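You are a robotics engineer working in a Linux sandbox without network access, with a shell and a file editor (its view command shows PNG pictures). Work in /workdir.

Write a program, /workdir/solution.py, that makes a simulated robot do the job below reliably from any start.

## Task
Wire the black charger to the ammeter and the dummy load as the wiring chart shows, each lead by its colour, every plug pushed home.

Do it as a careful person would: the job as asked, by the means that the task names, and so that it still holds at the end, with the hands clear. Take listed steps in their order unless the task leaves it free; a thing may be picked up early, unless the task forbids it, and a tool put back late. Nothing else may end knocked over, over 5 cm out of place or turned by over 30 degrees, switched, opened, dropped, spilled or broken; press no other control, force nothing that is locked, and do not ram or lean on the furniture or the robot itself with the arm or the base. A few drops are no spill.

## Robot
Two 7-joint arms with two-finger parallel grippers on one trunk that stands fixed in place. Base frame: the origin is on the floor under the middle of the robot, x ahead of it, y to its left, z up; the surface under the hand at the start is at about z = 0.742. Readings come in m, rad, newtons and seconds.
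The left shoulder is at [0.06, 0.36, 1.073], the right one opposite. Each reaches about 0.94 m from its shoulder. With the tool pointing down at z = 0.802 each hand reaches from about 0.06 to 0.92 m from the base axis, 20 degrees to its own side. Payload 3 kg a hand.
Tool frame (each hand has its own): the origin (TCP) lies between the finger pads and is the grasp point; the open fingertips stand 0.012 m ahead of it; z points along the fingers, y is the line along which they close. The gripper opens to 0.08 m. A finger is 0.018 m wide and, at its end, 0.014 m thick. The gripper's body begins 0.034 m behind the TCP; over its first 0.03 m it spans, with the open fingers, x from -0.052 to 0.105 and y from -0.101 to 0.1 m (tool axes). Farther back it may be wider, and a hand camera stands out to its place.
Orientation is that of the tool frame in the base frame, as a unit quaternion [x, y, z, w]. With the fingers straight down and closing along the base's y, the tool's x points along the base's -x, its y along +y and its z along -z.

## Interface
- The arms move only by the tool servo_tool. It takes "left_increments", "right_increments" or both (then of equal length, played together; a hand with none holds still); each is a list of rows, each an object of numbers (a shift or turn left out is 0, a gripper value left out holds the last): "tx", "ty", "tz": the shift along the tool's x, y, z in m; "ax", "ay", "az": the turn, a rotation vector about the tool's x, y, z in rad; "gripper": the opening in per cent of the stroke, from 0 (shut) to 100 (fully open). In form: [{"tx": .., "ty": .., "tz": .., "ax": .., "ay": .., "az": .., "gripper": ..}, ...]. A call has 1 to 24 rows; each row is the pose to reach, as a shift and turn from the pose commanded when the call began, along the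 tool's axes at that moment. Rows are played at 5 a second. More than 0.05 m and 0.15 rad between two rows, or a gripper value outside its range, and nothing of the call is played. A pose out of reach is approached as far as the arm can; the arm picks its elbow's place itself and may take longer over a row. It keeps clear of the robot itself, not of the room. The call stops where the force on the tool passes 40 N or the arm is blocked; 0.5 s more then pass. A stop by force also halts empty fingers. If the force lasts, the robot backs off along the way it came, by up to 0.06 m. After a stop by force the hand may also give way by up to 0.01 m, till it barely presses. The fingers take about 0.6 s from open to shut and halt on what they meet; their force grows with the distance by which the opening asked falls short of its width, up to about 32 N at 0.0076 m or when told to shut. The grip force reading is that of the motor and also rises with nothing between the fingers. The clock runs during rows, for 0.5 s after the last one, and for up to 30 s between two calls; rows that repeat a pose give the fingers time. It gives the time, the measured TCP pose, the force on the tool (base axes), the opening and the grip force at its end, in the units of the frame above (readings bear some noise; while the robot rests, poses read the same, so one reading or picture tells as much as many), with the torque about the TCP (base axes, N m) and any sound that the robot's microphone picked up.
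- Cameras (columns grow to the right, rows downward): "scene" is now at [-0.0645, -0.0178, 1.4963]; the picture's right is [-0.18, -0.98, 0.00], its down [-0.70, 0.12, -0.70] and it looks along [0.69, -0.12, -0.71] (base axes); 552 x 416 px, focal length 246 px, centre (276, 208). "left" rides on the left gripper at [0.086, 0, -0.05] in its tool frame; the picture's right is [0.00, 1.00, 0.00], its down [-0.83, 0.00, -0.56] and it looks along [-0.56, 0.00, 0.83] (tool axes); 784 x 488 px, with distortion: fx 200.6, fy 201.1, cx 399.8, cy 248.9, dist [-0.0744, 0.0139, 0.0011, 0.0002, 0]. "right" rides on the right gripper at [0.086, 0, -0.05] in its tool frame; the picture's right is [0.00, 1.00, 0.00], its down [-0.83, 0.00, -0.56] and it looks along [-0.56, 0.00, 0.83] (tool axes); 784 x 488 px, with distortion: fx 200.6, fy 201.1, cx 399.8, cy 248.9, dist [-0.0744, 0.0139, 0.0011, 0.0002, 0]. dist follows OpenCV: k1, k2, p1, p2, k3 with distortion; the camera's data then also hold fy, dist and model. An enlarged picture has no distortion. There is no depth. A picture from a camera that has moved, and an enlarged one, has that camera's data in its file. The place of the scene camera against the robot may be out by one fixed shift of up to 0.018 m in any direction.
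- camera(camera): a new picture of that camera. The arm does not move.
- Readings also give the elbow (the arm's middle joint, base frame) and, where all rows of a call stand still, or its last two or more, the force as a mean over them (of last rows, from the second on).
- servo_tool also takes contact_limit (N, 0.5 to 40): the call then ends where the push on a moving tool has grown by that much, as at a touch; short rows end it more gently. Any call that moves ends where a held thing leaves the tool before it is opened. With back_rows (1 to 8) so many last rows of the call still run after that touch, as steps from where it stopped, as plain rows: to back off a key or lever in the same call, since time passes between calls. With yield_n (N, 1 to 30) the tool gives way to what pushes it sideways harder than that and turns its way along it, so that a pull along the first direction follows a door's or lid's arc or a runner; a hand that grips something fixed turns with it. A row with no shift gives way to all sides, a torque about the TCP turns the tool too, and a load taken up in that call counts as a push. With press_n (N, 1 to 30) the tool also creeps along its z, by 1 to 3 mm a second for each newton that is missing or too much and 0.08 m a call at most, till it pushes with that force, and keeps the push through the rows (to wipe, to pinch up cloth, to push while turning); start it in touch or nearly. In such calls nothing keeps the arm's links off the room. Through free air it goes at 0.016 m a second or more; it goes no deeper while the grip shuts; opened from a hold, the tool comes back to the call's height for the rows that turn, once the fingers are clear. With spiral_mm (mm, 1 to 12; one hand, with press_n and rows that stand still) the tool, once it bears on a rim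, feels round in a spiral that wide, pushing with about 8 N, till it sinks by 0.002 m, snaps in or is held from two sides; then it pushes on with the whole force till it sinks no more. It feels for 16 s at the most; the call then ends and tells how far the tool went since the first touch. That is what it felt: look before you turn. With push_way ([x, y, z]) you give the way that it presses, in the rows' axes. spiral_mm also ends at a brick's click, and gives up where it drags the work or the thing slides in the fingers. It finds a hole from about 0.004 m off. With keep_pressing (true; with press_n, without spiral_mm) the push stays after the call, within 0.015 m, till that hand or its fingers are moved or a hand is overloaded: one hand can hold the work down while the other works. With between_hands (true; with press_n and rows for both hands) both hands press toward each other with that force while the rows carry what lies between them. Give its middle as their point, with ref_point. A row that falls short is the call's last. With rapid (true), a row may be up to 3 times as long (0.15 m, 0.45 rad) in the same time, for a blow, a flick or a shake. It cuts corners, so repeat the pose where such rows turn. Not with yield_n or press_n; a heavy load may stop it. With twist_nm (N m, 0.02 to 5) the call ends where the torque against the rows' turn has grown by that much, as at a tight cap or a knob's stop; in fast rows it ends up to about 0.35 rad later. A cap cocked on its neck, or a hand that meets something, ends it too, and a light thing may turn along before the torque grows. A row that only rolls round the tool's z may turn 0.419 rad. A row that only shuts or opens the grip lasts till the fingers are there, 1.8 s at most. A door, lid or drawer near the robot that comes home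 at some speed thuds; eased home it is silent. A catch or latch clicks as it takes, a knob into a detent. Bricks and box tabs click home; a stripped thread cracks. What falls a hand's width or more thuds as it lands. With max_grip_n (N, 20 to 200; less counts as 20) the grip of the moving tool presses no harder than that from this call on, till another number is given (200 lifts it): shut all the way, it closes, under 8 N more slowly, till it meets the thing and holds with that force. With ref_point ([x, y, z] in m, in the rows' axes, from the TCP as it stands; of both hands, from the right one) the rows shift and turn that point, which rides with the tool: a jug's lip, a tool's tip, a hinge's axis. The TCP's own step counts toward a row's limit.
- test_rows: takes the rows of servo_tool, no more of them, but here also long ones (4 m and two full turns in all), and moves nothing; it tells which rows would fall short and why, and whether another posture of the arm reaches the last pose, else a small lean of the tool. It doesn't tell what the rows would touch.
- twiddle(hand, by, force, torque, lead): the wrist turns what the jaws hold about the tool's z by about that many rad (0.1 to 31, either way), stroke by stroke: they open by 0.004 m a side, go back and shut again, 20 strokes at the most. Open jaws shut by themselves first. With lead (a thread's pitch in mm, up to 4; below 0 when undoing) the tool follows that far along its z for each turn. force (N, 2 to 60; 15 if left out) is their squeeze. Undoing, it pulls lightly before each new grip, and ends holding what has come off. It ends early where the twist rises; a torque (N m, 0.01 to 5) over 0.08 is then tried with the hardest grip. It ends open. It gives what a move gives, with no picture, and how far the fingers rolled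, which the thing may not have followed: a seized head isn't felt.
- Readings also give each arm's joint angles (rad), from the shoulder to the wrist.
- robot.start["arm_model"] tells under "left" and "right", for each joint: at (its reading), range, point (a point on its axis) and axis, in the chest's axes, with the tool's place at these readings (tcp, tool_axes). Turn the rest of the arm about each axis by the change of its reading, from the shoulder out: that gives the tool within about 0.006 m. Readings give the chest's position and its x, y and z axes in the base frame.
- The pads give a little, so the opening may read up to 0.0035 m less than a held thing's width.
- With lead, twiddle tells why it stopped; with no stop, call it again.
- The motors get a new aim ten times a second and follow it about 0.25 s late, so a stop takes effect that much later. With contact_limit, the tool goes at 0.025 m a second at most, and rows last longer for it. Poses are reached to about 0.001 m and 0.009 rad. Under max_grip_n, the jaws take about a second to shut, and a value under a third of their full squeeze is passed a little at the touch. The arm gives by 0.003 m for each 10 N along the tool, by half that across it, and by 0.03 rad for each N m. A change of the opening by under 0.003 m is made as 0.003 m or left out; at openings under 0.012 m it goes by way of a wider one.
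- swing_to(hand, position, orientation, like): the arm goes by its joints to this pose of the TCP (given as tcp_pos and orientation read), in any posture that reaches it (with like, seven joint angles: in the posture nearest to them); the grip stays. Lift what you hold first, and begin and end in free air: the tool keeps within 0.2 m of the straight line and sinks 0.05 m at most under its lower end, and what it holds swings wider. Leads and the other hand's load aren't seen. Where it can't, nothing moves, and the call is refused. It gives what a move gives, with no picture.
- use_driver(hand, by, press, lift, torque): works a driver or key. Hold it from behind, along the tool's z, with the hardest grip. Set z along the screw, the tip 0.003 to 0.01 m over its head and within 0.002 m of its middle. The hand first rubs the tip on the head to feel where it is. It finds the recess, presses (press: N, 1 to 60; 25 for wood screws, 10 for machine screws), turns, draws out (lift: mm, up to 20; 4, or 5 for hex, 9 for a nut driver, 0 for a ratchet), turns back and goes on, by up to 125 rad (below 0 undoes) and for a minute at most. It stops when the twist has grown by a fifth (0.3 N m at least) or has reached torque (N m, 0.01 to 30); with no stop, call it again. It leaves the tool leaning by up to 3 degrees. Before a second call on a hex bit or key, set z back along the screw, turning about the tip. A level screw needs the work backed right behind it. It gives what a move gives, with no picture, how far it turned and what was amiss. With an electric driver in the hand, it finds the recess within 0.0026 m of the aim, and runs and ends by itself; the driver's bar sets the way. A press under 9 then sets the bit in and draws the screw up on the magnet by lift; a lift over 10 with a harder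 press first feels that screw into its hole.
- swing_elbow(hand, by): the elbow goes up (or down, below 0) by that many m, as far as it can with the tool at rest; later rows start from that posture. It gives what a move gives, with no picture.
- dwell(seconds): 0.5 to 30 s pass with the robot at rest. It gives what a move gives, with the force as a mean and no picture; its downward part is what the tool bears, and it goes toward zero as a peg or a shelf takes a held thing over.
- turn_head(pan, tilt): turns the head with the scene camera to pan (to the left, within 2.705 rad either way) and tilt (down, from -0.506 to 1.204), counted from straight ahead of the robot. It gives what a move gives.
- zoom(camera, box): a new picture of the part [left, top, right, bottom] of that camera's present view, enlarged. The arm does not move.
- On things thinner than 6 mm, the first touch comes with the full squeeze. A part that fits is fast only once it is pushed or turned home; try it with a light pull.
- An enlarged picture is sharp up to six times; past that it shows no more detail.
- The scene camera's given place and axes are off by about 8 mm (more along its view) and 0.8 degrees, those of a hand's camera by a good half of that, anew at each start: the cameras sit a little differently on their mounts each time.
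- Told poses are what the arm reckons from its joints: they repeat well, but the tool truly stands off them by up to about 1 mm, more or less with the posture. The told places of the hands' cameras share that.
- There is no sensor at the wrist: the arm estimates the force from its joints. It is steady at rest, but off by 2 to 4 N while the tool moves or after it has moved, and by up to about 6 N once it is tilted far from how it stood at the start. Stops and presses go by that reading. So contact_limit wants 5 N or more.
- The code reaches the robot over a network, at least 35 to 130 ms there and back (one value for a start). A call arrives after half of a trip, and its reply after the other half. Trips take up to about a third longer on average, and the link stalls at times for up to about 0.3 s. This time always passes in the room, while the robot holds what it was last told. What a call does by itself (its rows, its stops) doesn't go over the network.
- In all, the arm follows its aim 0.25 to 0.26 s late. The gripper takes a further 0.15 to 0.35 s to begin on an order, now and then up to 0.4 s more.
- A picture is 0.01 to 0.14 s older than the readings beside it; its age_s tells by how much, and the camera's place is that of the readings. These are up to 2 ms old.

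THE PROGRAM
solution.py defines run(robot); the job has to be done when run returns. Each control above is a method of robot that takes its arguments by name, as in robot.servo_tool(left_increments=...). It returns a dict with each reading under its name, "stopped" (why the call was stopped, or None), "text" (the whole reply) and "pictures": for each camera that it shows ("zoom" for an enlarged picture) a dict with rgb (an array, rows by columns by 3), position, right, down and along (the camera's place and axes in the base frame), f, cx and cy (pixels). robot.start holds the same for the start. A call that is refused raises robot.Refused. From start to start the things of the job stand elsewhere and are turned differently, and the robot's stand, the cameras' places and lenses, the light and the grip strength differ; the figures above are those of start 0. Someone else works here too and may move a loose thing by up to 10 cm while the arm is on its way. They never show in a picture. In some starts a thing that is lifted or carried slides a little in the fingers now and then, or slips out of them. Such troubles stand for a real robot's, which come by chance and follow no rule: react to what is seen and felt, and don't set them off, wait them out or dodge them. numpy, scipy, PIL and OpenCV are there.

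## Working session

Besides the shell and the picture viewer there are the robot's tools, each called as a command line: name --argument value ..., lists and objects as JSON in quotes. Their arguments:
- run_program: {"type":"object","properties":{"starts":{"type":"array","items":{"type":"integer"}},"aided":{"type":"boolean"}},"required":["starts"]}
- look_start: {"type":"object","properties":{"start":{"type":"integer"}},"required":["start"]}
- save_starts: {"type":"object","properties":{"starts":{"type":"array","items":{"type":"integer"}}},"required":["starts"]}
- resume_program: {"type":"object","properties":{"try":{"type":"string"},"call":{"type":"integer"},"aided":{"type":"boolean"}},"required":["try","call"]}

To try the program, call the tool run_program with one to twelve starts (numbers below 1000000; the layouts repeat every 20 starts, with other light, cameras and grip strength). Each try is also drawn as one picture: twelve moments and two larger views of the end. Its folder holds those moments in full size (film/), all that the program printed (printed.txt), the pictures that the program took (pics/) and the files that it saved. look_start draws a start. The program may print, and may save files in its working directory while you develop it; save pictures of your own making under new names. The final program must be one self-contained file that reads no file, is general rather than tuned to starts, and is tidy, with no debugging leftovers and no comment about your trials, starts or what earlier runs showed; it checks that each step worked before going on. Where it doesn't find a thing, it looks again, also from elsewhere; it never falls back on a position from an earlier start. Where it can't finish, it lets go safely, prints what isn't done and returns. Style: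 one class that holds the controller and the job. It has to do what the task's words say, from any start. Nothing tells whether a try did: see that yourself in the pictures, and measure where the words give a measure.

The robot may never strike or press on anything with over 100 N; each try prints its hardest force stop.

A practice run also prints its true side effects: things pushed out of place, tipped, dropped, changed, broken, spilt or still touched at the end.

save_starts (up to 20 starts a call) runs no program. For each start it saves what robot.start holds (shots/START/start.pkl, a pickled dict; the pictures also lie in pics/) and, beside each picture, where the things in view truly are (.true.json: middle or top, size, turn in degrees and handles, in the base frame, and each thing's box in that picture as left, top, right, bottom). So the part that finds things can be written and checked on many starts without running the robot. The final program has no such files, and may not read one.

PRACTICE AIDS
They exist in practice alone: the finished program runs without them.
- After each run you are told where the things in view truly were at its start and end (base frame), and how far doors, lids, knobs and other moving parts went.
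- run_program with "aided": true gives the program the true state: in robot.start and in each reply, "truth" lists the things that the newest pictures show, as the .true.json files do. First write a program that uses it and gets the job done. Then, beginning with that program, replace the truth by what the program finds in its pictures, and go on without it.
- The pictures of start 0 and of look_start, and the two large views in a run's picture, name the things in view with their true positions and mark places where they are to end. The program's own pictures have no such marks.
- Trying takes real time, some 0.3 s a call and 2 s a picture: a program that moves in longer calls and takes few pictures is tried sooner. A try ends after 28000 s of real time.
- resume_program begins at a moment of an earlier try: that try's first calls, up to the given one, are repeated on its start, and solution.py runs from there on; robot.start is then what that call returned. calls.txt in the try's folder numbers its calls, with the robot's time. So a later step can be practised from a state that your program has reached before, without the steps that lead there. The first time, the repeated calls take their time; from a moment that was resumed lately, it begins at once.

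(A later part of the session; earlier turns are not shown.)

```bash
cd /workdir; cat dev/p_job.py | head -520
```

```text
    # ------------------------------------------------------------------ survey

    def camera_pose(self, hand, at, yaw, tilt):
        """The tool's pose that puts the hand's camera at a point."""
        pose = np.array([*at, yaw, tilt, 0.0])
        return self.shifted(pose, -self.axes_of(pose) @ self.nominal_at[hand])

    def panel_line(self):
        """The x of the fixed panels and the y of the middle of the three cases."""
        return self.places["ammeter"][0], (self.places["charger"][1] + self.places["load"][1]) / 2

    def find_devices(self):
        for hand, x, y in (("right", 0.36, 0.0), ("right", 0.46, -0.12), ("left", 0.36, 0.16), ("left", 0.48, 0.24), ("right", 0.28, 0.0)):
            self.travel(hand, self.camera_pose(hand, (x, y, TABLE + 0.30), 0, rad(15)), opening=0.08)
            self.balance_white(self.picture(hand))
            view = self.close_up(hand, [(x + 0.3, y + dy, TABLE + SOCKET_HEIGHT) for dy in (-0.33, 0.33)], 0.03)
            for device in DEVICES:
                place = None if device in self.places else self.spot_device(view, device)
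                if place is not None:
                    self.places[device] = place
            if len(self.places) == len(DEVICES):
                return
        raise Setback("not found: " + ", ".join(d for d in DEVICES if d not in self.places))

    def sight_rings(self, view, places, reach):
        """Where the free sockets of the devices at about the given places show in a picture."""
        sightings = []
        for device, place in places.items():
            yaw = place[3]
            for colour in DEVICES[device].sockets:
                near = self.socket(device, colour, place)
                ray = near - self.eye(view)[0]
                distance = np.linalg.norm(ray)
                if (device, colour) in self.seated or ray @ self.heading(yaw) < 0.45 * distance:
                    continue
                point, score = self.find_ring(view, near, yaw, reach)
                if score > 0.45:
                    sightings.append(Rec(view=view, device=device, colour=colour, point=point, pixel=self.project(view, point),
                                         metres=distance / view.focal[0], error=0.0002 + 0.3 * distance / view.focal[0]))
        return sightings

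    def adjust(self, sightings):
        """Fits the devices' places and the errors of the camera mounts to all sightings of the rings."""
        before = np.concatenate([self.mount[hand] for hand in HANDS] + [self.places[device] for device in DEVICES])
        prior = np.append(np.zeros(12), before[12:])
        spread = np.array(([0.004] * 3 + [0.01] * 3) * 2 + [0.03, 0.03, 0.002, 0.2] * 3)

        def unpack(z):
            x = prior + z * spread
            return dict(zip(HANDS, x[:12].reshape(2, 6))), dict(zip(DEVICES, x[12:].reshape(3, 4)))

        def residual(z):
            mounts, places = unpack(z)
            misses = [(self.project(s.view, self.socket(s.device, s.colour, places[s.device]), mounts[s.view.hand]) - s.pixel)
                      * s.metres / s.error for s in sightings]
            heights = [(place[2] - TABLE - SOCKET_HEIGHT) / 0.0007 for place in places.values()]
            return np.concatenate([*misses, heights, z])

        self.mount, self.places = unpack(least_squares(residual, (before - prior) / spread, loss="soft_l1", max_nfev=25).x)

    def calibrate(self):
        """Each hand looks at the sockets from several sides, which gives their places and its camera's error."""
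        sightings = []
        for hand, devices in (("right", ("ammeter", "load")), ("left", ("ammeter", "charger"))):
            x = min(self.places[device][0] for device in devices)
            y = np.mean([self.places[device][1] for device in devices])
            own = 0
            for back, aside, height, yaw, tilt in ((0.25, 0, 0.28, 0, 0), (0.14, 0.1, 0.2, -50, 0), (0.21, 0, 0.09, 0, 25),
                                                   (0.19, -0.1, 0.13, 35, 20), (0.13, 0, 0.2, 0, -15)):
                pose = self.camera_pose(hand, (x - back, y + SIDE[hand] * aside, TABLE + height), SIDE[hand] * rad(yaw), rad(tilt))
                while self.within_reach(hand, pose) is None or self.clearance(pose, 0.08) < 0.02:
                    pose = self.shifted(pose, [-0.02, SIDE[hand] * 0.015, 0.005])
                self.travel(hand, pose, opening=0.08)
                view = self.picture(hand)
                if not own:
                    self.balance_white(view)
                seen = self.sight_rings(view, self.places, 0.014 if own < 12 else 0.008)
                own += len(seen)
                sightings += seen
                self.adjust(sightings)
            if own < 10:
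                raise Setback(f"the {hand} camera saw too few sockets")

    def sight_charger(self, hand):
        """The loose charger's present place, from its free sockets, or None if none of them shows."""
        if all(("charger", colour) in self.seated for colour in DEVICES["charger"].sockets):
            return None
        place = self.places["charger"]
        view = self.close_up(hand, place[:3], 0.13)
        seen = self.sight_rings(view, {"charger": place}, 0.012)
        if not seen:
            found = self.spot_device(view, "charger")
            if found is None:
                return None
            place = np.array([*found[:2], place[2], found[3]])
            seen = self.sight_rings(view, {"charger": place}, 0.012)
        spread = np.array([0.02, 0.02, 0, 0.03])

        def residual(z):
            misses = [(self.project(view, self.socket("charger", s.colour, place + z * spread)) - s.pixel) * s.metres / 0.0005 for s in seen]
            return np.concatenate([*misses, z])

        return place + least_squares(residual, np.zeros(4), loss="soft_l1").x * spread

    def look_round(self, attempt=0):
        """Looks over the bench from above and lists the plugs that are still to be wired."""
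        hand = self.watcher
        x, y = self.panel_line()
        back, aside, height = ((0.24, 0, 0.33), (0.2, 0.17, 0.29), (0.2, -0.17, 0.29), (0.3, 0, 0.29), (0.16, 0, 0.27))[attempt % 5]
        pose = self.camera_pose(hand, (x - back, y + aside + SIDE[hand] * 0.03, TABLE + height), 0, rad(-5))
        if self.within_reach(hand, pose) is None:
            hand = self.watcher = HANDS[1 - HANDS.index(hand)]
        self.park(HANDS[1 - HANDS.index(hand)])
        self.unwind(hand)
        self.travel(hand, pose, opening=0.08, step=0.048)
        self.snagged.clear()
        seen = self.sight_charger(hand)
        if seen is not None:
            self.places["charger"] = seen
        halves = [self.close_up(hand, [(x + dx, y + side * dy, TABLE) for dx, dy in ((-0.31, -0.03), (-0.31, 0.34), (0.07, 0.4))], 0.005)
                  for side in (-1, 1)]
        self.bench = self.whole_bench = self.top_view([self.picture(hand), *halves], (x - 0.1, y), (0.26, 0.5))
        for socket in sorted(self.seated, reverse=True):
            if self.came_out(*socket):
                self.seated.remove(socket)
        self.loose = [plug for colour in CHART if self.free_sockets(colour) for plug in self.likely_plugs(colour)]

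    def came_out(self, device, colour):
        """Whether a socket that had its plug shows empty again. Black doesn't show against the charger's case,
        so there it counts whether more black plugs lie about than there should be."""
        if (device, colour) == ("charger", "black"):
            return sum(plug.doubt < 0.25 for plug in self.find_plugs(colour)) > len(self.free_sockets(colour))
        plug = self.seated_plug(device, colour)
        view = self.best_view(plug.at)
        return self.body_shows(view, plug) < 0.3 and self.find_ring(view, plug.at, plug.yaw, 0.005)[1] > 0.64

    def likely_plugs(self, colour):
        """The loose plugs of a lead: what shows now, and what was seen before and may be half hidden now."""
        found = self.find_plugs(colour)
        for plug in found:
            if plug.doubt > 0.25:
                plug.doubt += 0.2 * sum(c == colour and np.linalg.norm(at - self.middle(plug)) < 0.012 for c, at in self.mirages)
        for old in [plug for plug in self.loose if plug.colour == colour]:
            same = [plug for plug in found if np.linalg.norm(self.middle(plug) - self.middle(old)) < 0.008]
            shows = self.body_shows(self.best_view(old.at), old)
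            if not same and shows > 0.5:
                old.doubt, old.sure = max(old.doubt, 0.4), False
                found.append(old)
            elif same and old.sure and same[0].doubt > 0.25 and shows > 0.55:
                found = [old if plug is same[0] else plug for plug in found]
        return sorted((plug for plug in found if plug.doubt < 0.6), key=lambda p: p.doubt)[:len(self.free_sockets(colour))]

    # ------------------------------------------------------------------ planning

    def grip_pose(self, plug, tilt, reverse=False):
        """The pose that grips a lying plug."""
        height = 0.012 * np.cos(tilt) + 0.009 * abs(np.sin(tilt)) + GRIP_LIFT
        back = BODY / 2 + (GRIP_BACK - BODY / 2) * tilt / rad(28) * (-1 if reverse else 1)
        at = plug.at - back * self.heading(plug.yaw)
        return np.array([at[0], at[1], TABLE + height, plug.yaw + np.pi * reverse, tilt, 0.0])

    def hold_of(self, plug, pose):
        """How a plug lies in the hand: how far its shoulder is ahead of and above the tool's middle when
        the plug is level, and the tilt that the tool then has."""
        offset = plug.at - pose[:3]
        return np.array([offset @ self.heading(pose[3]), offset[2], pose[4]])

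    def holding_pose(self, hold, at, yaw, roll=0.0):
        """The tool's pose that brings a held plug's shoulder level to a point."""
        offset = Rotation.from_euler("ZX", [yaw, roll]).apply([hold[0], 0, hold[1]])
        return np.array([*(at - offset), yaw, hold[2], roll])

    def seat_pose(self, hand, hold, socket, seated):
        """The pose at which a held plug is home, rolled as far as the neighbours require, and the hand's room there."""
        seats = [(None, -1.0)]
        for roll in rad(sorted(range(-39, 40, 3), key=abs)):
            pose = self.within_reach(hand, self.holding_pose(hold, self.socket(*socket), self.places[socket[0]][3], roll))
            if pose is not None and seats[-1][1] < 0.005:
                seats.append((pose, min(self.clearance(pose, 0.021, seated=seated - {socket}), 0.005)))
        return max(seats, key=lambda seat: seat[1] if seat[0] is None else seat[1] - 0.001 * abs(seat[0][5]))

    def finger_clutter(self, pose, colour):
        """How far cables cover the open fingers' landing places, and how far other leads run between them."""
        def strip(across):
            along, across = np.meshgrid(np.linspace(-0.012, 0.012, 13), across)
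            return tips + along[..., None] * self.heading(pose[3]) + across[..., None] * self.heading(pose[3] + np.pi / 2)

        tips = pose[:3] + 0.006 * self.axes_of(pose)[:, 2]
        return (self.clutter(strip(np.r_[-0.028:-0.011:0.002, 0.012:0.029:0.002]))
                + 1.5 * self.clutter(strip(np.r_[-0.012:0.0121:0.001]), but=colour))

    def grip_fits(self, hand, plug, tilt, reverse=False, ignore=(), room=0.004):
        """The grip pose if the arm reaches it and the hand has room on its way down, else None."""
        pose = self.within_reach(hand, self.grip_pose(plug, tilt, reverse))
        if pose is None or self.cramp(hand, pose) > 1:
            return None
        return pose if all(self.clearance(self.shifted(pose, UP * z), GRIP_OPEN, (plug, *ignore)) >= room for z in (0, 0.02, 0.04)) else None

    def grips(self, plug, ignore=(), room=0.004):
        """All ways to take hold of a plug, whether or not it can then be wired."""
        for hand, reverse, tilt in product(HANDS, (False, True), rad(np.array([8, 25, -20]))):
            pose = self.grip_fits(hand, plug, tilt, reverse, ignore, room)
            if pose is not None:
                yield hand, tilt, reverse, pose

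    def nearest_case(self, point):
        """The distance of a point from the nearest case, and that case's yaw."""
        return min((self.case_distance(device, point), place[3]) for device, place in self.places.items())

    def gap(self, plug, other):
        """The least distance between the axes of two plugs."""
        one, two = (self.along(p, np.linspace(-PIN, BODY + TAIL, 8)) for p in (plug, other))
        return np.linalg.norm(one[:, None] - two, axis=-1).min()

    @staticmethod
    def moved(plug, shift):
        return Rec(colour=plug.colour, at=plug.at + shift, yaw=plug.yaw)

    def in_the_way(self, spot, plug):
        """Whether a plug that is put on a spot lies where another one still has to be raked out."""
        for other in self.stuck:
            room, yaw = self.nearest_case(self.middle(other))
            lane = [self.moved(other, -s * self.heading(yaw)) for s in np.arange(0, OPEN_GROUND - room + 0.01, 0.02)]
            if other is not plug and any(self.gap(spot, place) < 0.04 for place in lane):
                return True
        return False

    def seat_room(self, socket, seated):
        """The most room that either hand has at a socket."""
        holds = [np.array([GRIP_BACK, -0.008 - GRIP_LIFT, rad(tilt)]) for tilt in (27, 31)]
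        return max(self.seat_pose(hand, hold, socket, seated)[1] for hold in holds for hand in HANDS)

    def obstructs(self, socket):
        """Whether a plug in this socket would cramp the hand at a free one, more so than the other way round."""
        for other in self.free_sockets():
            left = self.seat_room(other, self.seated | {socket}) if other != socket and other[0] == socket[0] else np.inf
            if left < 0.003 and left < min(self.seat_room(other, self.seated) - 0.0005, self.seat_room(socket, self.seated | {other})):
                return True
        return False

    def direct_moves(self, plug, devices, ignore=()):
        """The ways to take a plug from where it lies straight to a socket."""
        for device, hand in product(devices, HANDS):
            for tilt in rad([27, 31, 22]):
                pose = self.grip_fits(hand, plug, tilt, ignore=ignore)
                if pose is None:
                    continue
                seat, room = self.seat_pose(hand, self.hold_of(plug, pose), (device, plug.colour), self.seated)
                if room > 0:
                    strain = max(self.stretch(hand, p)[0] for p in (pose, seat))
                    cost = (10 * max(strain - 0.64, 0) + 0.3 * abs(pose[3] - seat[3]) + abs(seat[5]) + 3 * self.finger_clutter(pose, plug.colour)
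                            + 3 * np.linalg.norm((seat - pose)[:3]) + 4 * self.nearest_case(plug.at)[0] + 300 * max(0.003 - room, 0)
                            + 1.5 * self.cramp(hand, pose) + self.cramp(hand, seat))
                    yield Rec(act=self.wire, plug=plug, hand=hand, tilt=tilt, reverse=False, device=device, cost=cost, path=[pose, seat])
< truncated lines 255-288 >
...           heel = 0.012 * np.sin(tilt) + 0.009 * np.cos(tilt) * (way @ self.heading(yaw))
            at = point - (gap + 0.014 * abs(way @ self.heading(yaw + np.pi / 2))) * way - heel * self.heading(yaw)
            height = 0.012 * np.cos(tilt) + 0.009 * np.sin(tilt) + 0.001
            start = self.within_reach(hand, np.array([at[0], at[1], TABLE + height, yaw, tilt, 0]))
            if start is None or self.cramp(hand, start) > 1 or self.clearance(start, 0, (plug,)) < 0.0015:
                continue
            descent = [self.shifted(start, 0.015 * UP - s * self.axes_of(start)[:, 2]) for s in (0.05, 0.033, 0.017, 0)]
            if all(self.clearance(pose, 0, (plug,)) > 0.0015 for pose in descent):
                return [descent[0], descent[-1], start], gap
        return None

    def raking_moves(self, plug, devices):
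        """The ways to shove a plug, or tow it by its cable, to where it can be gripped. Each names the plug
        that it would run into, if any."""
        yaw = self.nearest_case(self.middle(plug))[1]
        others = [other for other in self.loose if other is not plug]
        cable = self.trace_cable(plug)
        handles = [(self.along(plug, back), self.heading(plug.yaw), gap) for back, gap in ((0.023, 0.016), (0.046, 0.01))]
        handles += [(b, b - a, 0.01) for a, b in zip(cable, cable[1:])]
        for turn in rad(np.array([180, 155, 205, 130, 230, 90, 270, 45, 315, 0])):
            way = self.heading(yaw + turn)
            ends = []
            for length in np.arange(0.03, 0.155, 0.015):
                spot = self.moved(plug, length * way)
                if spot.at[0] > self.panel_line()[0] - 0.25 and next(self.grips(spot, self.loose, 0.012), None):
                    lane = [self.moved(plug, s * way) for s in np.arange(0.015, length, 0.015)]
                    blocker = next((other for other in others if self.gap(spot, other) < 0.04
                                    or any(self.gap(place, other) < min(0.022, self.gap(plug, other) - 0.002) for place in lane)), None)
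                    cost = 2 * length + 0.5 * self.in_the_way(spot, plug) + 3 * self.clutter_round(spot.at, spot.yaw, but=plug.colour)
                    ends.append((cost + (blocker is not None), length, blocker))
            if not ends:
                continue
            cost, length, blocker = min(ends, key=lambda end: end[0])
            for hand, (point, line, wanted) in product(HANDS, handles):
                entry = self.rake_entry(hand, plug, point, way, yaw, wanted) if abs(way @ line) < 0.82 * np.linalg.norm(line) else None
                if entry is not None:
                    descent, gap = entry
                    slack = max(np.linalg.norm(point - plug.at) - 0.03, 0)
                    end = self.shifted(descent[-1], (gap - 0.5 * wanted + length + 0.6 * slack) * way)
                    lane = self.between([descent[-1], end], 0.015, 1)
                    if (end[0] > self.panel_line()[0] - 0.26 and self.within_reach(hand, end) is not None and self.cramp(hand, end) < 1
                            and all(self.clearance(pose, 0, self.loose) > 0.0015 for pose in lane)):
                        ground = descent[-1][:3] + np.mgrid[-0.008:0.009:0.002, -0.014:0.015:0.002, 0:1].reshape(3, -1).T
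                        sweeps = any(np.linalg.norm((pose[:3] - self.middle(other))[:2]) < 0.03 for pose in lane for other in others)
                        yield Rec(act=self.rake, plug=plug, hand=hand, path=[descent[-1], end], descent=descent, blocker=blocker,
                                  cost=cost + 0.15 * abs(turn - np.pi) + 3 * slack + 0.6 * (1 - gap / wanted) + self.clutter(ground)
                                  + 0.5 * sweeps + self.stretch(hand, descent[-1])[0] + 0.25 * self.setbacks_at(plug) * self.random.random())

    def towing_moves(self, plug, devices):
        """The ways for the right hand to take a plug and draw its lead out from under the charger."""
        x = self.panel_line()[0]
        for hand, tilt, reverse, pose in self.grips(plug):
            spots = [Rec(at=np.array([x - back, self.places["charger"][1] - aside, TABLE + PLUG_HALF]), yaw=rad(-110))
                     for back, aside in ((0.2, 0.6), (0.16, 0.38))]
            far, down = (self.within_reach(hand, self.grip_pose(spot, tilt, reverse)) for spot in spots)
            if hand == "right" and far is not None and down is not None:
                yield Rec(act=self.tow, plug=plug, hand=hand, tilt=tilt, reverse=reverse, path=[pose, far, down],
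                          cost=10 * plug.at[0] + abs(pose[3] - far[3]) / 5)

    def setbacks_at(self, plug):
        return sum(colour == plug.colour and np.linalg.norm(at - plug.at) < 0.015 for colour, at in self.failures)

    def setbacks_with(self, colour):
        return sum(c == colour for c, _ in self.failures)

    def best_move(self, kind, plugs, devices, patience):
        """The cheapest move of a kind that the arm can follow, leaving out plugs at which too many have failed."""
        moves = [move for plug in plugs if self.setbacks_at(plug) < patience for move in kind(plug, devices)]
        for move in sorted(moves, key=lambda m: m.cost + 0.3 * self.setbacks_at(m.plug))[:8]:
            self.park(HANDS[1 - HANDS.index(move.hand)])
            path = [self.shifted(pose, s * (UP - self.heading(pose[3]))) for pose in move.path for s in (0.06, 0, 0.06)]
            view = None if move.act == self.rake else self.viewpoint(move.hand, move.plug, move.path[0][3])
            if self.arm_follows(move.hand, path[:-1] if view is None else [view, *path[1:-1]]):
                return move
        return None

    def freeing_move(self, plugs):
        """Rakes a plug into the open, or first lays aside another that is in the way of that."""
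        move = self.best_move(self.raking_moves, plugs, None, 7)
        if move and move.blocker:
            devices = [device for device, _ in self.free_sockets(move.blocker.colour)]
            return self.best_move(self.staging_moves, [move.blocker], devices, 2) or move
        return move

    def next_move(self):
        """While no plugs stand in the way, all loose ones are brought into the open. Then they are wired lead by
        lead, from the panels toward the robot: straight to a socket if that can be done, else by way of a better spot."""
        def room(plug):
            return self.nearest_case(self.middle(plug))[0]

        for colour in filter(self.runs_under_charger, CHART):
            move = self.best_move(self.towing_moves, [plug for plug in self.loose if plug.colour == colour], None, 3)
            if move and self.setbacks_with(colour) < 8:
                return move
        self.stuck = [plug for plug in self.loose if not next(self.grips(plug, self.loose), None)]
        covered = [plug for plug in self.loose if self.covered and self.gap(plug, self.covered) < 0.006]
        self.covered = None
        for plug in covered + sorted(self.stuck, key=room, reverse=True):
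            move = self.freeing_move([plug])
            if move:
                return move
        usable = [socket for socket in self.free_sockets() if self.seat_room(socket, self.seated) > 0]
        harmless = [socket for socket in usable if not self.obstructs(socket)]
        leads = {plug.colour: [p for p in self.loose if p.colour == plug.colour] for plug in self.loose}
        order = sorted(leads, key=lambda c: (min(p.doubt for p in leads[c]) > 0.35, len(self.free_sockets(c)), min(map(room, leads[c]))))
        for sockets, patience in ((harmless, 5), (harmless, 10), (usable, 20)):
            for colour in order:
                devices = [device for device, c in sockets if c == colour]
                if devices and self.setbacks_with(colour) < patience:
                    move = (self.best_move(self.direct_moves, leads[colour], devices, 2)
                            or self.best_move(self.staging_moves, leads[colour], devices, 3) or self.freeing_move(leads[colour]))
                    if move:
                        return move
        return None

    # ------------------------------------------------------------------ handling

    def viewpoint(self, hand, plug, yaw):
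        """The pose for a close picture of a plug from above, or None."""
        pose = self.camera_pose(hand, self.middle(plug) + 0.17 * UP, yaw, rad(-5))
        for _ in range(12):
            if self.within_reach(hand, pose) is not None and self.clearance(pose, GRIP_OPEN) > 0.015:
                return self.within_reach(hand, pose)
            pose = self.shifted(pose, [-0.015, SIDE[hand] * 0.008, 0.003])
        return None

    def landing(self, plug, pose):
        """How far along a plug the fingers come down so as to miss the cables; from there they slide to the grip."""
        def cost(offset):
            path = [self.shifted(pose, s * self.heading(plug.yaw)) for s in np.linspace(0, offset, 4)]
            if min(self.clearance(p, GRIP_OPEN, (plug,)) for p in path) < 0.002:
                return np.inf
            chance = 0.03 * self.setbacks_at(plug) * self.random.random()
            return self.finger_clutter(path[-1], plug.colour) + (0.6 if offset < 0 else 1.2) * abs(offset) + chance

        return min(np.arange(-8, 8) * 0.005, key=cost)

    def inspect(self, hand, plug, yaw, tolerance):
        """Corrects a plug's place from a close picture; it is a setback if the plug is farther off than a tolerance."""
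        middle, pose = self.middle(plug), self.viewpoint(hand, plug, yaw)
        if pose is None:
            raise Setback(f"there is no view of the {plug.colour} plug from above")
        self.travel(hand, pose, opening=GRIP_OPEN)
        view = self.close_up(hand, middle, 0.06)
        self.bench = self.top_view([view], middle, (0.075, 0.075))
        near = [p for p in self.find_plugs(plug.colour) if p.doubt < 0.55 and np.linalg.norm(self.middle(p) - middle) < 0.025]
        seen = self.refine_plug(view, near[0]) if near else None
        if seen is None:
            self.mirages.append((plug.colour, middle))
            self.loose = [other for other in self.loose if other is not plug]
            raise Setback(f"no {plug.colour} plug lies where one seemed to be")
        off = np.linalg.norm(seen.at - plug.at)
        plug.at, plug.yaw, plug.doubt, plug.sure = seen.at, seen.yaw, min(plug.doubt, 0.2), True
        if off > tolerance:
            raise Setback(f"the {plug.colour} plug doesn't lie as it was seen")

    def pick(self, move):
        """Looks at the plug once more from close by, grips it and tells how it lies in the hand."""
        hand, plug = move.hand, move.plug
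        self.watcher = hand
        self.inspect(hand, plug, move.path[0][3], 0.015)
        pose = self.grip_fits(hand, plug, move.tilt, move.reverse, room=0.0015)
        if pose is None:
            raise Setback(f"there is no room to grip the {plug.colour} plug")
        offset = self.landing(plug, pose)
        down = self.shifted(pose, offset * self.heading(plug.yaw))
        if self.finger_clutter(down, plug.colour) > 0.22 and not self.setbacks_at(plug) and self.setbacks_with(plug.colour) < 4:
            self.covered = plug
            raise Setback(f"other leads lie over the {plug.colour} plug")
        self.travel(hand, self.shifted(down, UP * 0.045))
        self.move(hand, self.shifted(down, UP * 0.018), step=0.02)
        self.settle(hand, self.shifted(down, UP * 0.018))
        if self.move(hand, down, step=0.004, touch=7):
            if self.here(hand)[2] > pose[2] + 0.003:
                raise Setback(f"something is in the way of the fingers at the {plug.colour} plug")
            pose = self.raised(pose, max(pose[2], self.here(hand)[2] + 0.0005))
        if np.abs(self.here(hand) - pose)[:3].max() > 0.001:
            self.move(hand, pose, step=0.005, touch=10)
        stopped = self.grip(hand, 0)
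        pinches_cable = self.opening(hand) > ON_CHAMFERS and self.finger_clutter(pose, plug.colour) > 0.12
        if stopped or pinches_cable or not self.holds_plug(hand):
            raise Setback(f"the fingers didn't close on the {plug.colour} plug")
        self.loose = [other for other in self.loose if other is not plug]
        hold = self.hold_of(plug, self.here(hand))
        self.back_out(hand, plug)
        return hold

    def back_out(self, hand, plug):
        """Draws a gripped plug backward along the bench, so that a cable lying across it slides off over the pin."""
        path = [self.shifted(self.here(hand), 0.003 * UP)]
        for _ in range(5):
            pose = self.shifted(path[-1], 0.0005 * UP - 0.01 * self.heading(plug.yaw))
            tail = self.along(plug, BODY + TAIL + 0.01 * len(path))
            if self.clearance(pose, 0.013) < 0.003 or self.within_reach(hand, pose) is None or self.nearest_case(tail)[0] < 0.01:
                break
            path.append(pose)
        self.move(hand, *path)

    def holds_plug(self, hand):
        return 0.0105 < self.opening(hand) < 0.0175 and self.reading[hand + "_grasp_force"] > 10

    def carry(self, hand, goal):
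        now = self.here(hand)
        path = self.route(hand, now, goal, 0.013)
        if self.move(hand, self.raised(now, min(now[2] + 0.02, path[0][2])), *path, step=0.022, touch=14):
            raise Setback("a cable is caught")
        if not self.holds_plug(hand):
            raise Setback("the plug slipped out of the fingers")

    def measure_hold(self, hand, colour, hold):
        """A carried plug may have slid in the fingers, so its lie is read off a close picture. None if that is unclear."""
        at, axes = self.held_plug(self.tool(hand), hold)
        view = self.close_up(hand, at + axes @ [CHAMFER - BODY, 0, 0], 0.013)
        seen, score = self.read_hold(view, hold)
        if score < 1.2 or not self.tail_shows(view, colour, seen):
            return None
        if abs(seen[2] - hold[2]) > rad(14) or abs(seen[0] - GRIP_BACK) > 0.009:
            raise Setback("the plug has slid too far in the fingers")
        return seen

    def let_go(self, hand):
        """Opens the fingers, draws them off along their own line and lifts them slowly, so that a cable between
        them slides off. While one holds on, the hand goes down again and tries it turned."""
        self.grip(hand, 0.022)
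        clear = self.shifted(self.here(hand), -0.035 * self.tool(hand)[1][:, 2])
        with suppress(Setback):
            self.move(hand, clear, self.shifted(clear, [-0.015, 0, 0.03]), step=0.018, touch=12)
        low = self.here(hand)
        with suppress(Setback):
            for turn in rad([0, 70, -70]):
                if turn:
                    self.move(hand, np.array([low[0] - 0.03, low[1], TABLE + 0.135, low[3] + turn, 0, 0]), step=0.02, touch=14)
                if not self.move(hand, self.raised(self.here(hand), max(low[2], TABLE + 0.22)), step=0.02, opening=0.06, touch=10):
```

```bash
cd /workdir; sed -n 253,292p dev/p_job.py; echo ......; sed -n 520,720p dev/p_job.py
```

```text
                            + 1.5 * self.cramp(hand, pose) + self.cramp(hand, seat))
                    yield Rec(act=self.wire, plug=plug, hand=hand, tilt=tilt, reverse=False, device=device, cost=cost, path=[pose, seat])
                if room > 0.003:
                    break

    def staging_moves(self, plug, devices):
        """The ways to lay a plug down elsewhere so that it can be wired from there."""
        x, y = self.panel_line()
        anchors = [self.socket(*key) for key in self.seated if key[1] == plug.colour]
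        grips = list(self.grips(plug))
        spots = []
        for back, aside, yaw in product(np.arange(0.08, 0.22, 0.02), np.arange(-0.3, 0.31, 0.03), rad(np.arange(-66, 67, 22))):
            spot = Rec(colour=plug.colour, at=np.array([x - back, y + aside, TABLE + PLUG_HALF]), yaw=yaw)
            if grips and np.linalg.norm(spot.at - plug.at) > 0.03 and all(np.linalg.norm(spot.at - at) < LEAD_REACH for at in anchors):
                spot.cost = (8 * self.clutter_round(spot.at, yaw) + 2 * np.linalg.norm(spot.at - plug.at)
                             + 0.1 * abs(self.wrap(yaw - plug.yaw)) + 0.05 * abs(yaw) + 0.05 * self.random.random())
                spots.append(spot)
        count = 0
        for spot in sorted(spots, key=lambda s: s.cost)[:300]:
            for hand, tilt, reverse, pose in [] if self.in_the_way(spot, plug) else grips:
                down = self.grip_fits(hand, spot, tilt, reverse, ignore=(plug,), room=0.008)
                if down is not None and abs(down[3] - pose[3]) < rad(200):
                    if any(self.stretch(m.hand, m.path[0])[0] < 0.675 and self.cramp(m.hand, m.path[0]) < 0.4
                           for m in self.direct_moves(spot, devices, ignore=(plug,))):
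                        count += 1
                        yield Rec(act=self.relay, plug=plug, hand=hand, tilt=tilt, reverse=reverse, path=[pose, down],
                                  cost=spot.cost + 3 * self.finger_clutter(pose, plug.colour))
                    break
            if count >= 4:
                return

    def rake_entry(self, hand, plug, point, way, yaw, wanted):
        """Where the shut fingertips can come down beyond a point, as near to the wanted gap as there is room for.
        Gives the poses of the descent and the gap, or None."""
        for gap, tilt in product(np.arange(wanted, 0.001, -0.002), rad(np.array([12, 20, 27, 33]))):
            heel = 0.012 * np.sin(tilt) + 0.009 * np.cos(tilt) * (way @ self.heading(yaw))
            at = point - (gap + 0.014 * abs(way @ self.heading(yaw + np.pi / 2))) * way - heel * self.heading(yaw)
            height = 0.012 * np.cos(tilt) + 0.009 * np.sin(tilt) + 0.001
            start = self.within_reach(hand, np.array([at[0], at[1], TABLE + height, yaw, tilt, 0]))
            if start is None or self.cramp(hand, start) > 1 or self.clearance(start, 0, (plug,)) < 0.0015:
......
                if not self.move(hand, self.raised(self.here(hand), max(low[2], TABLE + 0.22)), step=0.02, opening=0.06, touch=10):
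                    return

    def lay_down(self, hand, pose):
        self.carry(hand, self.shifted(pose, UP * 0.015))
        self.move(hand, pose, step=0.004, touch=6)
        self.let_go(hand)

    def relay(self, move):
        self.pick(move)
        self.lay_down(move.hand, move.path[1])

    def push_home(self, hand, seat, rest):
        """Finds the socket and pushes harder and harder till the plug snaps home. Pushing a little downward
        too helps to keep a loose case in its place."""
        ahead = self.heading(seat[3])

        def depth():
            return (self.here(hand) - seat)[:3] @ ahead

        self.feel_in(hand, ahead)
        entered = 0.002 - PIN < depth() < 0.001 and np.linalg.norm(np.cross((self.here(hand) - seat)[:3], ahead)) < 0.006
        for forward, down in ((12, 0), (22, 2), (29, 4), (31, 7), (33, 9), (34, 10), (35, 10)):
            if self.snapped() or not entered or depth() > 0.008 or (forward > 25 and depth() < -0.009):
                break
            self.lean(hand, forward * ahead - down * UP, rest)
        home = self.snapped()
        self.ease(hand, rest)
        if entered and not home and abs(depth()) < 0.0025:
            before = depth()
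            self.lean(hand, -8 * ahead, rest)
            home = before - depth() < 0.001
            self.ease(hand, rest)
        return home

    def wire(self, move):
        hand, socket = move.hand, (move.device, move.plug.colour)
        hold = self.pick(move)
        seat = move.path[1]
        ahead = self.heading(seat[3])
        ready = self.shifted(seat, 0.06 * (UP - ahead))
        self.carry(hand, ready)
        if move.device == "charger":
            seen = self.sight_charger(hand)
            if seen is not None and np.linalg.norm((seen - self.places["charger"])[:2]) > 0.012:
                raise Setback("the charger has been moved")
        for again in (False, True):
            seen = self.measure_hold(hand, move.plug.colour, hold)
            if seen is not None:
                hold = seen
            elif again:
                break
            seat, room = self.seat_pose(hand, hold, socket, self.seated)
            if room < -0.0015:
                raise Setback(f"the hand has no room at the {socket[1]} socket of the {socket[0]}")
            before = self.shifted(seat, -(PIN + 0.005) * ahead)
            self.move(hand, self.shifted(before, -0.015 * ahead + 0.01 * UP), self.shifted(before, -0.012 * ahead), step=0.018)
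            self.move(hand, before, step=0.004, touch=10)
            self.settle(hand, before)
            home = self.push_home(hand, seat, self.force(hand))
            if move.device == "charger":
                self.places["charger"][:3] += np.clip((self.here(hand) - seat)[:3] @ ahead - 0.001, 0, 0.012) * ahead
            if home:
                self.seated.add(socket)
                self.failures = [failure for failure in self.failures if failure[0] != socket[1]]
                self.let_go(hand)
                return
            self.move(hand, self.shifted(self.here(hand), -0.025 * ahead), step=0.005)
            self.move(hand, ready, step=0.018)
        raise Setback(f"the {socket[1]} plug didn't go into the {socket[0]}")

    def rake(self, move):
        hand, (start, end) = move.hand, move.path
        self.watcher = hand
        if move.plug.doubt > 0.35 and not move.plug.sure:
            self.inspect(hand, move.plug, start[3], 0.005)
        self.failures.append((move.plug.colour, move.plug.at))
        self.travel(hand, move.descent[0], opening=0)
        if self.move(hand, move.descent[1], step=0.006, touch=8):
            self.move(hand, move.descent[0], step=0.015)
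            raise Setback(f"something is in the way of the fingers over the {move.plug.colour} plug")
        self.settle(hand, move.descent[1])
        way = (end - start)[:3] / np.linalg.norm((end - start)[:3])
        if self.move(hand, start, step=0.003, touch=6) and self.here(hand)[2] > start[2] + 0.002:
            further = self.shifted(start, 0.01 * way)
            self.move(hand, self.raised(further, self.here(hand)[2] + 0.001), step=0.005, touch=12)
            self.move(hand, further, step=0.003, touch=6)
        self.move(hand, self.raised(end, max(end[2], self.here(hand)[2] + 0.0005)), step=0.005, touch=12)
        now = self.shifted(self.here(hand), -0.008 * way)
        self.move(hand, self.shifted(now, 0.003 * UP), self.shifted(now, 0.02 * UP), self.shifted(now, 0.06 * UP), step=0.02)

    def tow(self, move):
        """Draws a lead out from under the charger, which is tipped meanwhile, as the lead may be hooked round a foot."""
        self.pick(move)
        self.failures.append((move.plug.colour, move.plug.at))
        far = self.raised(move.path[1], TABLE + 0.08)
        self.move("right", self.between([self.raised(self.here("right"), far[2]), far], 0.05, np.inf)[0], step=0.02, touch=6)
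        way_back = self.tip_charger()
        try:
            held = self.move("right", far, step=0.02, touch=7)
        finally:
            self.move("left", way_back[0], step=0.002)
            self.move("left", *way_back[1:], step=0.01)
            self.park("left")
        if held:
            raise Setback("the lead is still held under the charger")
        self.lay_down("right", self.bare_spot("right", move.path[2]))

    def tip_charger(self):
        """A finger pad of the open left hand presses on the top of the charger's side and lifts it onto its
        right feet. Gives the poses that set it down again and lead away from it."""
        place, (width, depth, height) = self.places["charger"], DEVICES["charger"].size
        ahead, left = self.heading(place[3]), self.heading(place[3] + np.pi / 2)
        corner = np.array([*place[:2], TABLE + height - 0.012, place[3], 0, rad(-16)])
        corner = self.shifted(corner, (width / 2 + 0.015) * left - self.axes_of(corner) @ [0, 0.04, 0.012])
        poses = (self.within_reach("left", self.shifted(corner, along * ahead)) for along in np.arange(depth / 2, 0.03, -0.01))
        beside = next((pose for pose in poses if pose is not None), None)
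        if beside is None:
            raise Setback("the charger's side is out of reach")
        above = self.shifted(beside, 0.05 * UP)
        self.move("left", *self.route("left", self.here("left"), above, 0.08), opening=0.08)
        if self.move("left", beside, step=0.01, touch=7):
            self.move("left", above)
            raise Setback("something is in the way beside the charger")
        rest = self.force("left")
        self.move("left", self.shifted(beside, -0.012 * left), step=0.003, touch=5)
        for _ in range(10):
            if (self.force("left") - rest) @ left < 10:
                self.lean("left", -14 * left, rest)
        low = self.here("left")
        for _ in range(8):
            if (low - self.here("left"))[:3] @ left < 0.0065:
                self.nudge("left", 0.0032 * UP - 0.002 * left, (0.35, 0.7, 1, 1))
        return low, beside, above

    def bare_spot(self, hand, near):
        """A level pose for laying a plug down, near a given one, where the bench was barest at the last look."""
        self.bench = self.whole_bench

        def cost(pose):
            return (8 * self.clutter_round(pose[:3] + GRIP_BACK * self.heading(pose[3]), pose[3]) + self.cramp(hand, pose)
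                    + 2 * np.linalg.norm((pose - near)[:2]) + 0.1 * self.random.random())

        spots = sorted((np.array([self.panel_line()[0] - back, near[1] + aside, TABLE + 0.019, *near[3:5], 0.0])
                        for back, aside in product(np.arange(0.12, 0.23, 0.02), np.arange(-0.09, 0.091, 0.03))), key=cost)
        return next((spot for spot in spots[:20] if self.arm_follows(hand, [self.raised(spot, self.here(hand)[2]), spot])), spots[0])

    def recover(self):
        """Puts down whatever a hand still holds and lifts both hands clear."""
        for hand in HANDS:
            now = self.here(hand)
            if 0.002 < self.opening(hand) < 0.02 and now[2] > TABLE + 0.025:
                spot = self.bare_spot(hand, now)
                with suppress(*self.troubles):
                    self.move(hand, self.raised(spot, now[2]), step=0.02, touch=12)
                with suppress(*self.troubles):
                    self.move(hand, self.raised(self.here(hand), spot[2]) * [1, 1, 1, 1, 1, 0], step=0.004, touch=6)
            elif hand not in self.snagged and (now[2] > TABLE + 0.16 or now[2] > TABLE + 0.1 and self.opening(hand) > 0.025):
                continue
            with suppress(*self.troubles):
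                self.let_go(hand)

    def work(self):
        """Looks, makes the best move and looks again, till all plugs show in their sockets or nothing helps."""
        looks = 0
        for _ in range(70):
            move = None
            try:
                self.look_round(looks)
                if not self.free_sockets():
                    return
                move = self.next_move()
                looks = 0 if move else looks + 1
                if move:
                    move.act(move)
            except self.troubles as trouble:
                print("Trying again:", trouble)
                if move:
                    self.failures.append((move.plug.colour, move.plug.at))
                else:
                    looks += 1
                self.recover()
            if looks > 6:
                return

    def run(self):
        try:
            self.find_devices()
            self.calibrate()
            self.work()
        except self.troubles as trouble:
            print("Giving up:", trouble)
        for hand in HANDS:
            with suppress(*self.troubles):
                self.park(hand)
        for device, colour in self.free_sockets():
            print(f"Not done: the {colour} lead isn't plugged into the {device}.")
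```

```bash
cd /workdir; cat dev/tail_dev.py dev/tail_exp.py dev/tail_final.py dev/build.sh dev/s.sh dev/log.sh; ls runs | tail -12
```

```text
import pickle, time, traceback
np.set_printoptions(precision=4, suppress=True, linewidth=220)
class Dev(Wiring):
    nv = 0; truth = []; extra = {}
    def log(self, *a): print('[%6.1f]' % self.reading['time_s'], *a, flush=True)
    def keep(self, tag, view, **extra):
        Dev.nv += 1
        d = dict(view.__dict__); d['rgb'] = cv2.imencode('.png', view.rgb.astype(np.uint8)[..., ::-1])[1].tobytes()
        pickle.dump(dict(view=d, mount=dict(self.mount), white=dict(self.white), mat_light=dict(self.mat_light), places=dict(self.places), seated=set(self.seated), truth=self.truth,
                         nominal=(self.nominal_at, self.nominal_axes), reading={k: v for k, v in self.reading.items() if k.startswith(('left', 'right'))}, **extra, **self.extra), open('v%03d_%s.pkl' % (Dev.nv, tag), 'wb'))
    def picture(self, hand):
        v = super().picture(hand); self.keep(self.tag, v); return v
    def close_up(self, hand, points, margin):
        v = super().close_up(hand, points, margin); self.keep(self.tag + 'Z', v, points=points); return v
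    def __init__(self, robot):
        outer = self
        class R:
            Refused = robot.Refused; start = robot.start
            def __getattr__(s, n):
                def f(**k):
                    r = getattr(robot, n)(**k)
                    if n in ('camera', 'zoom'): outer.truth = r.get('truth', [])
                    if n == 'test_rows' and 'fall short' in r['text']: outer.log('   test:', r['text'][:150])
                    if n == 'swing_to': outer.log('   swing', r[k['hand'] + '_joint angles'])
                    if n == 'servo_tool':
                        ex = [x for x in r['text'].split('\n') if not x.startswith(('left', 'right', 'chest', 'head', 'time', 'stops so far'))]
                        if ex: outer.log('   *', ' | '.join(x.split('; the commanded')[0][:110] for x in ex), '@' + next(f.name for f in traceback.extract_stack()[::-1] if f.name not in ('f', 'servo', 'move', 'nudge', 'lean')))
                    return r
                return f
        self.tag = 'x'
        super().__init__(R())
    def true_plugs(self, colour): return [t for t in self.truth if t['name'] == colour + ' banana plug']
    def err(self, p):
        T = self.true_plugs(p.colour); c = p.at - 0.0115 * self.heading(p.yaw)
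        return min(((c - t['centre']) for t in T), key=np.linalg.norm)[:2] * 1000 if T else np.zeros(2)
    def move(self, hand, *path, **k):
        try: return super().move(hand, *path, **k)
        except Setback as e:
            if 'short' in str(e): self.log('   SHORT at', np.r_[self.here(hand)[:3], np.degrees(self.here(hand)[3:])].round(3), 'goal', np.r_[path[-1][:3], np.degrees(path[-1][3:])].round(3), self.reading[hand + '_joint angles'], [f.name for f in traceback.extract_stack()[-4:-1]])
            raise
    def find_devices(self):
        self.tag = 'dev'; super().find_devices(); self.log('devices', self.places)
    def calibrate(self):
        self.tag = 'cal'; super().calibrate(); self.log('calibrated', self.places, self.mount)
        S = self.S; r = np.array([(self.project(s.view, self.socket(s.device, s.colour)) - s.pixel) * s.metres * 1000 for s in S])
        self.log('  n', len(S), 'rms mm', np.sqrt((r ** 2).mean(0)), 'max', np.abs(r).max())
    def adjust(self, S): self.S = S; super().adjust(S)
    def look_round(self, attempt=0):
        self.tag = 'ov'; super().look_round(attempt)
        self.log('look', attempt, ' '.join('%s(%.3f,%.3f,%d|%.2f e%.0f)' % (p.colour[0], *p.at[:2], np.degrees(p.yaw), p.doubt, np.linalg.norm(self.err(p))) for p in self.loose),
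                 [(t['centre'], t['yaw']) for t in self.truth if t['name'] == 'tested charger'])
    def next_move(self):
        t = time.time(); m = super().next_move()
        if m: self.log('MOVE', m.act.__name__, m.plug.colour, m.hand, getattr(m, 'device', ''), 'c%.2f' % m.cost, [np.r_[p[:2].round(3), np.degrees(p[3:]).round()].tolist() for p in m.path], 'v%d' % Dev.nv, 'stuck', ''.join(p.colour[0] for p in self.stuck), '%.0fs' % (time.time() - t))
        else: self.log('no move', 'v%d' % Dev.nv)
        return m
    def inspect(self, hand, plug, yaw, tol):
        self.tag = 'pick'; self.extra = dict(plug=dict(plug.__dict__)); super().inspect(hand, plug, yaw, tol)
    def grip(self, hand, opening):
        r = super().grip(hand, opening)
        if opening == 0 and not 0.0115 < self.opening(hand) < 0.013: self.log('  WIDTH', self.opening(hand), self.reading[hand + '_grasp_force'], self.here(hand)[:3])
        return r
    def pick(self, move):
        self.colour = move.plug.colour; h = super().pick(move)
        self.log('  picked', 'err', self.err(move.plug).round(1), 'hold', h * [1000, 1000, 57.3], 'w', self.opening(move.hand), 'grip', self.reading[move.hand + '_grasp_force'])
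        return h
    def landing(self, plug, pose):
        o = super().landing(plug, pose); self.log('  landing %.3f clutter %.2f' % (o, self.finger_clutter(pose, plug.colour))); return o
    def true_hold(self, hand, colour):
        pose = self.here(hand); T = self.true_plugs(colour)
        if not T: return None
        t = min(T, key=lambda t: np.linalg.norm(t['centre'] - pose[:3])); pitch = rad(t['tilt'] - 90)
        F = Rotation.from_euler('ZX', [pose[3], pose[5]]).as_matrix(); c = F.T @ (t['centre'] - pose[:3]); pitch /= np.cos(pose[5])
        sh = c + 0.0115 * np.array([np.cos(pitch), 0, np.sin(pitch)])
        return np.array([sh[0] * np.cos(pitch) + sh[2] * np.sin(pitch), -sh[0] * np.sin(pitch) + sh[2] * np.cos(pitch), pose[4] - pitch]), c[1]
    def measure_hold(self, hand, colour, hold):
        self.tag = 'hold'; self.extra = dict(hold=hold, colour=self.colour); K = np.array([1000, 1000, 57.3])
        r = super().measure_hold(hand, colour, hold); th = self.true_hold(hand, self.colour); h = hold if r is None else r
        self.log('  hold', (hold * K).round(1), '>', 'unclear' if r is None else (h * K).round(1), 'err', th and ((h - th[0]) * K).round(1), 'w', self.opening(hand))
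        return r
    def lean(self, hand, push, rest):
        super().lean(hand, push, rest)
        if not hasattr(self, 'seat'): return
        F = Rotation.from_euler('Z', self.seat[3]).as_matrix()
        self.leans.append('%.0f/%.0f@%.1f' % (*(F.T @ (rest - self.force(hand)))[:2], (F.T @ (self.here(hand) - self.seat)[:3])[0] * 1000))
    def push_home(self, hand, seat, rest):
        self.seat, self.leans = seat, []; home = super().push_home(hand, seat, rest); F = Rotation.from_euler('Z', seat[3]).as_matrix()
        self.log('  INSERT', home, (F.T @ (self.here(hand) - seat)[:3] * 1000).round(1), ' '.join(self.leans))
        return home
    def run(self):
        super().run(); self.log('END seated', len(self.seated))

def run(robot):
    try: Dev(robot).run()
    except KeyboardInterrupt: pass
    except Exception: print('\n'.join(l for l in traceback.format_exc().split('\n') if '^' not in l and '~~' not in l))
    print('\n' * 3000 + 'end')

def resumed(robot, run, n):
    import glob, re
    d = pickle.load(open(glob.glob('/workdir/runs/%s/v%03d_*.pkl' % (run, n))[0], 'rb'))
    first = pickle.load(open('/workdir/shots/%d/start.pkl' % (int(re.search(r'start(\d+)', run).group(1)) % 20), 'rb'))
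    now = robot.start
    class P:
        Refused = robot.Refused; start = dict(first, pictures={h: robot.camera(camera=h)['pictures'][h] for h in HANDS})
        def __getattr__(s, n): return getattr(robot, n)
    j = Dev(P()); j.reading = dict(first, **now)
    j.mount, j.white, j.mat_light, j.places, j.seated = d['mount'], d['white'], d['mat_light'], d['places'], d['seated']
    j.nominal_at, j.nominal_axes = d['nominal']
    for h in HANDS: j.aim[h] = np.zeros(6); j.aim[h] = j.here(h)
    return j

def guarded(f):
    def run(robot):
        try: f(robot)
        except Exception: print('\n'.join(l for l in traceback.format_exc().split('\n') if '^' not in l and '~~' not in l))
        print('\n' * 3000 + 'end')
    return run


@guarded
def run(robot):
    j = resumed(robot, '018_start14', 40); h = 'left'
    def shot(n):
        cv2.imwrite('x_%s.png' % n, robot.zoom(camera=h, box=[250, 150, 550, 340])['pictures']['zoom']['rgb'][..., ::-1])
    def m(tag, *p, **k):
        r = j.move(h, *p, **k); print(tag, r, j.here(h), j.force(h).round(1)); shot(tag); return r
    clear = j.shifted(j.here(h), -0.035 * j.tool(h)[1][:, 2])
    m('a', clear, j.shifted(clear, [-0.01, 0, 0.04]), step=0.018, touch=10)
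    base = j.shifted(clear, [-0.03, 0, 0.02])
    for k, (opening, turn) in enumerate(((0.05, 0), (0.0, 0), (0.05, 70), (0.05, -70))):
        low = base + [0, 0, 0, rad(turn), rad(-20) * (turn != 0), 0]
        m('b%d' % k, low, step=0.02, opening=opening, touch=14)
        if not m('c%d' % k, j.shifted(low, 0.2 * UP), step=0.02, touch=10): break


def run(robot):
    Wiring(robot).run()
#!/bin/bash
cd /workdir/dev; k=${1:-dev}
{ cat p_head.py; echo 'class Wiring:'; cat p_motion.py p_vision.py p_job.py; if [ $k = exp ]; then cat tail_dev.py; fi; cat tail_$k.py; } > /workdir/solution.py; echo built $k
#!/bin/bash
# short log
X="${X:-landing\|went.*sank\|swing\|picked\|] look\|] devices\|calibrated\|rms\|heard: snap *$}" W=${W:-150} /workdir/dev/log.sh "$@" | sed 's/^\[ *\([0-9]*\)[.0-9]*\]/\1/; s/, /,/g'
#!/bin/bash
# log.sh run [from] [count]
grep -v '^$' /workdir/runs/$1/printed.txt | sed -e 's/stops so far: [0-9]*, the hardest at [0-9]* N\( | \)\?//; s/the \(left\|right\) tool went since the first touch: /went /; s/stopped in row [0-9]* ([a-z ]*): it sank and bears again, or is held from two sides/sank/; s/stopped in row \([0-9]*\) ([a-z ]*): the force on the tool changed by as much as was asked/TOUCH row \1/; s/\.0,/,/g; s/\.0\]/]/g; s/  */ /g; s/(the readings.*//; s/ \[\]$//' | grep -v '\* *$' | grep -v "${X:-^zzz}" | cut -c1-${W:-200} | tail -n +${2:-1} | head -${3:-200}
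019_start14
020_start16
021_start16
022_start16
023_start16
024_start16
025_start16
026_start14
027_start13
027_start14
027_start16
027_start18
```

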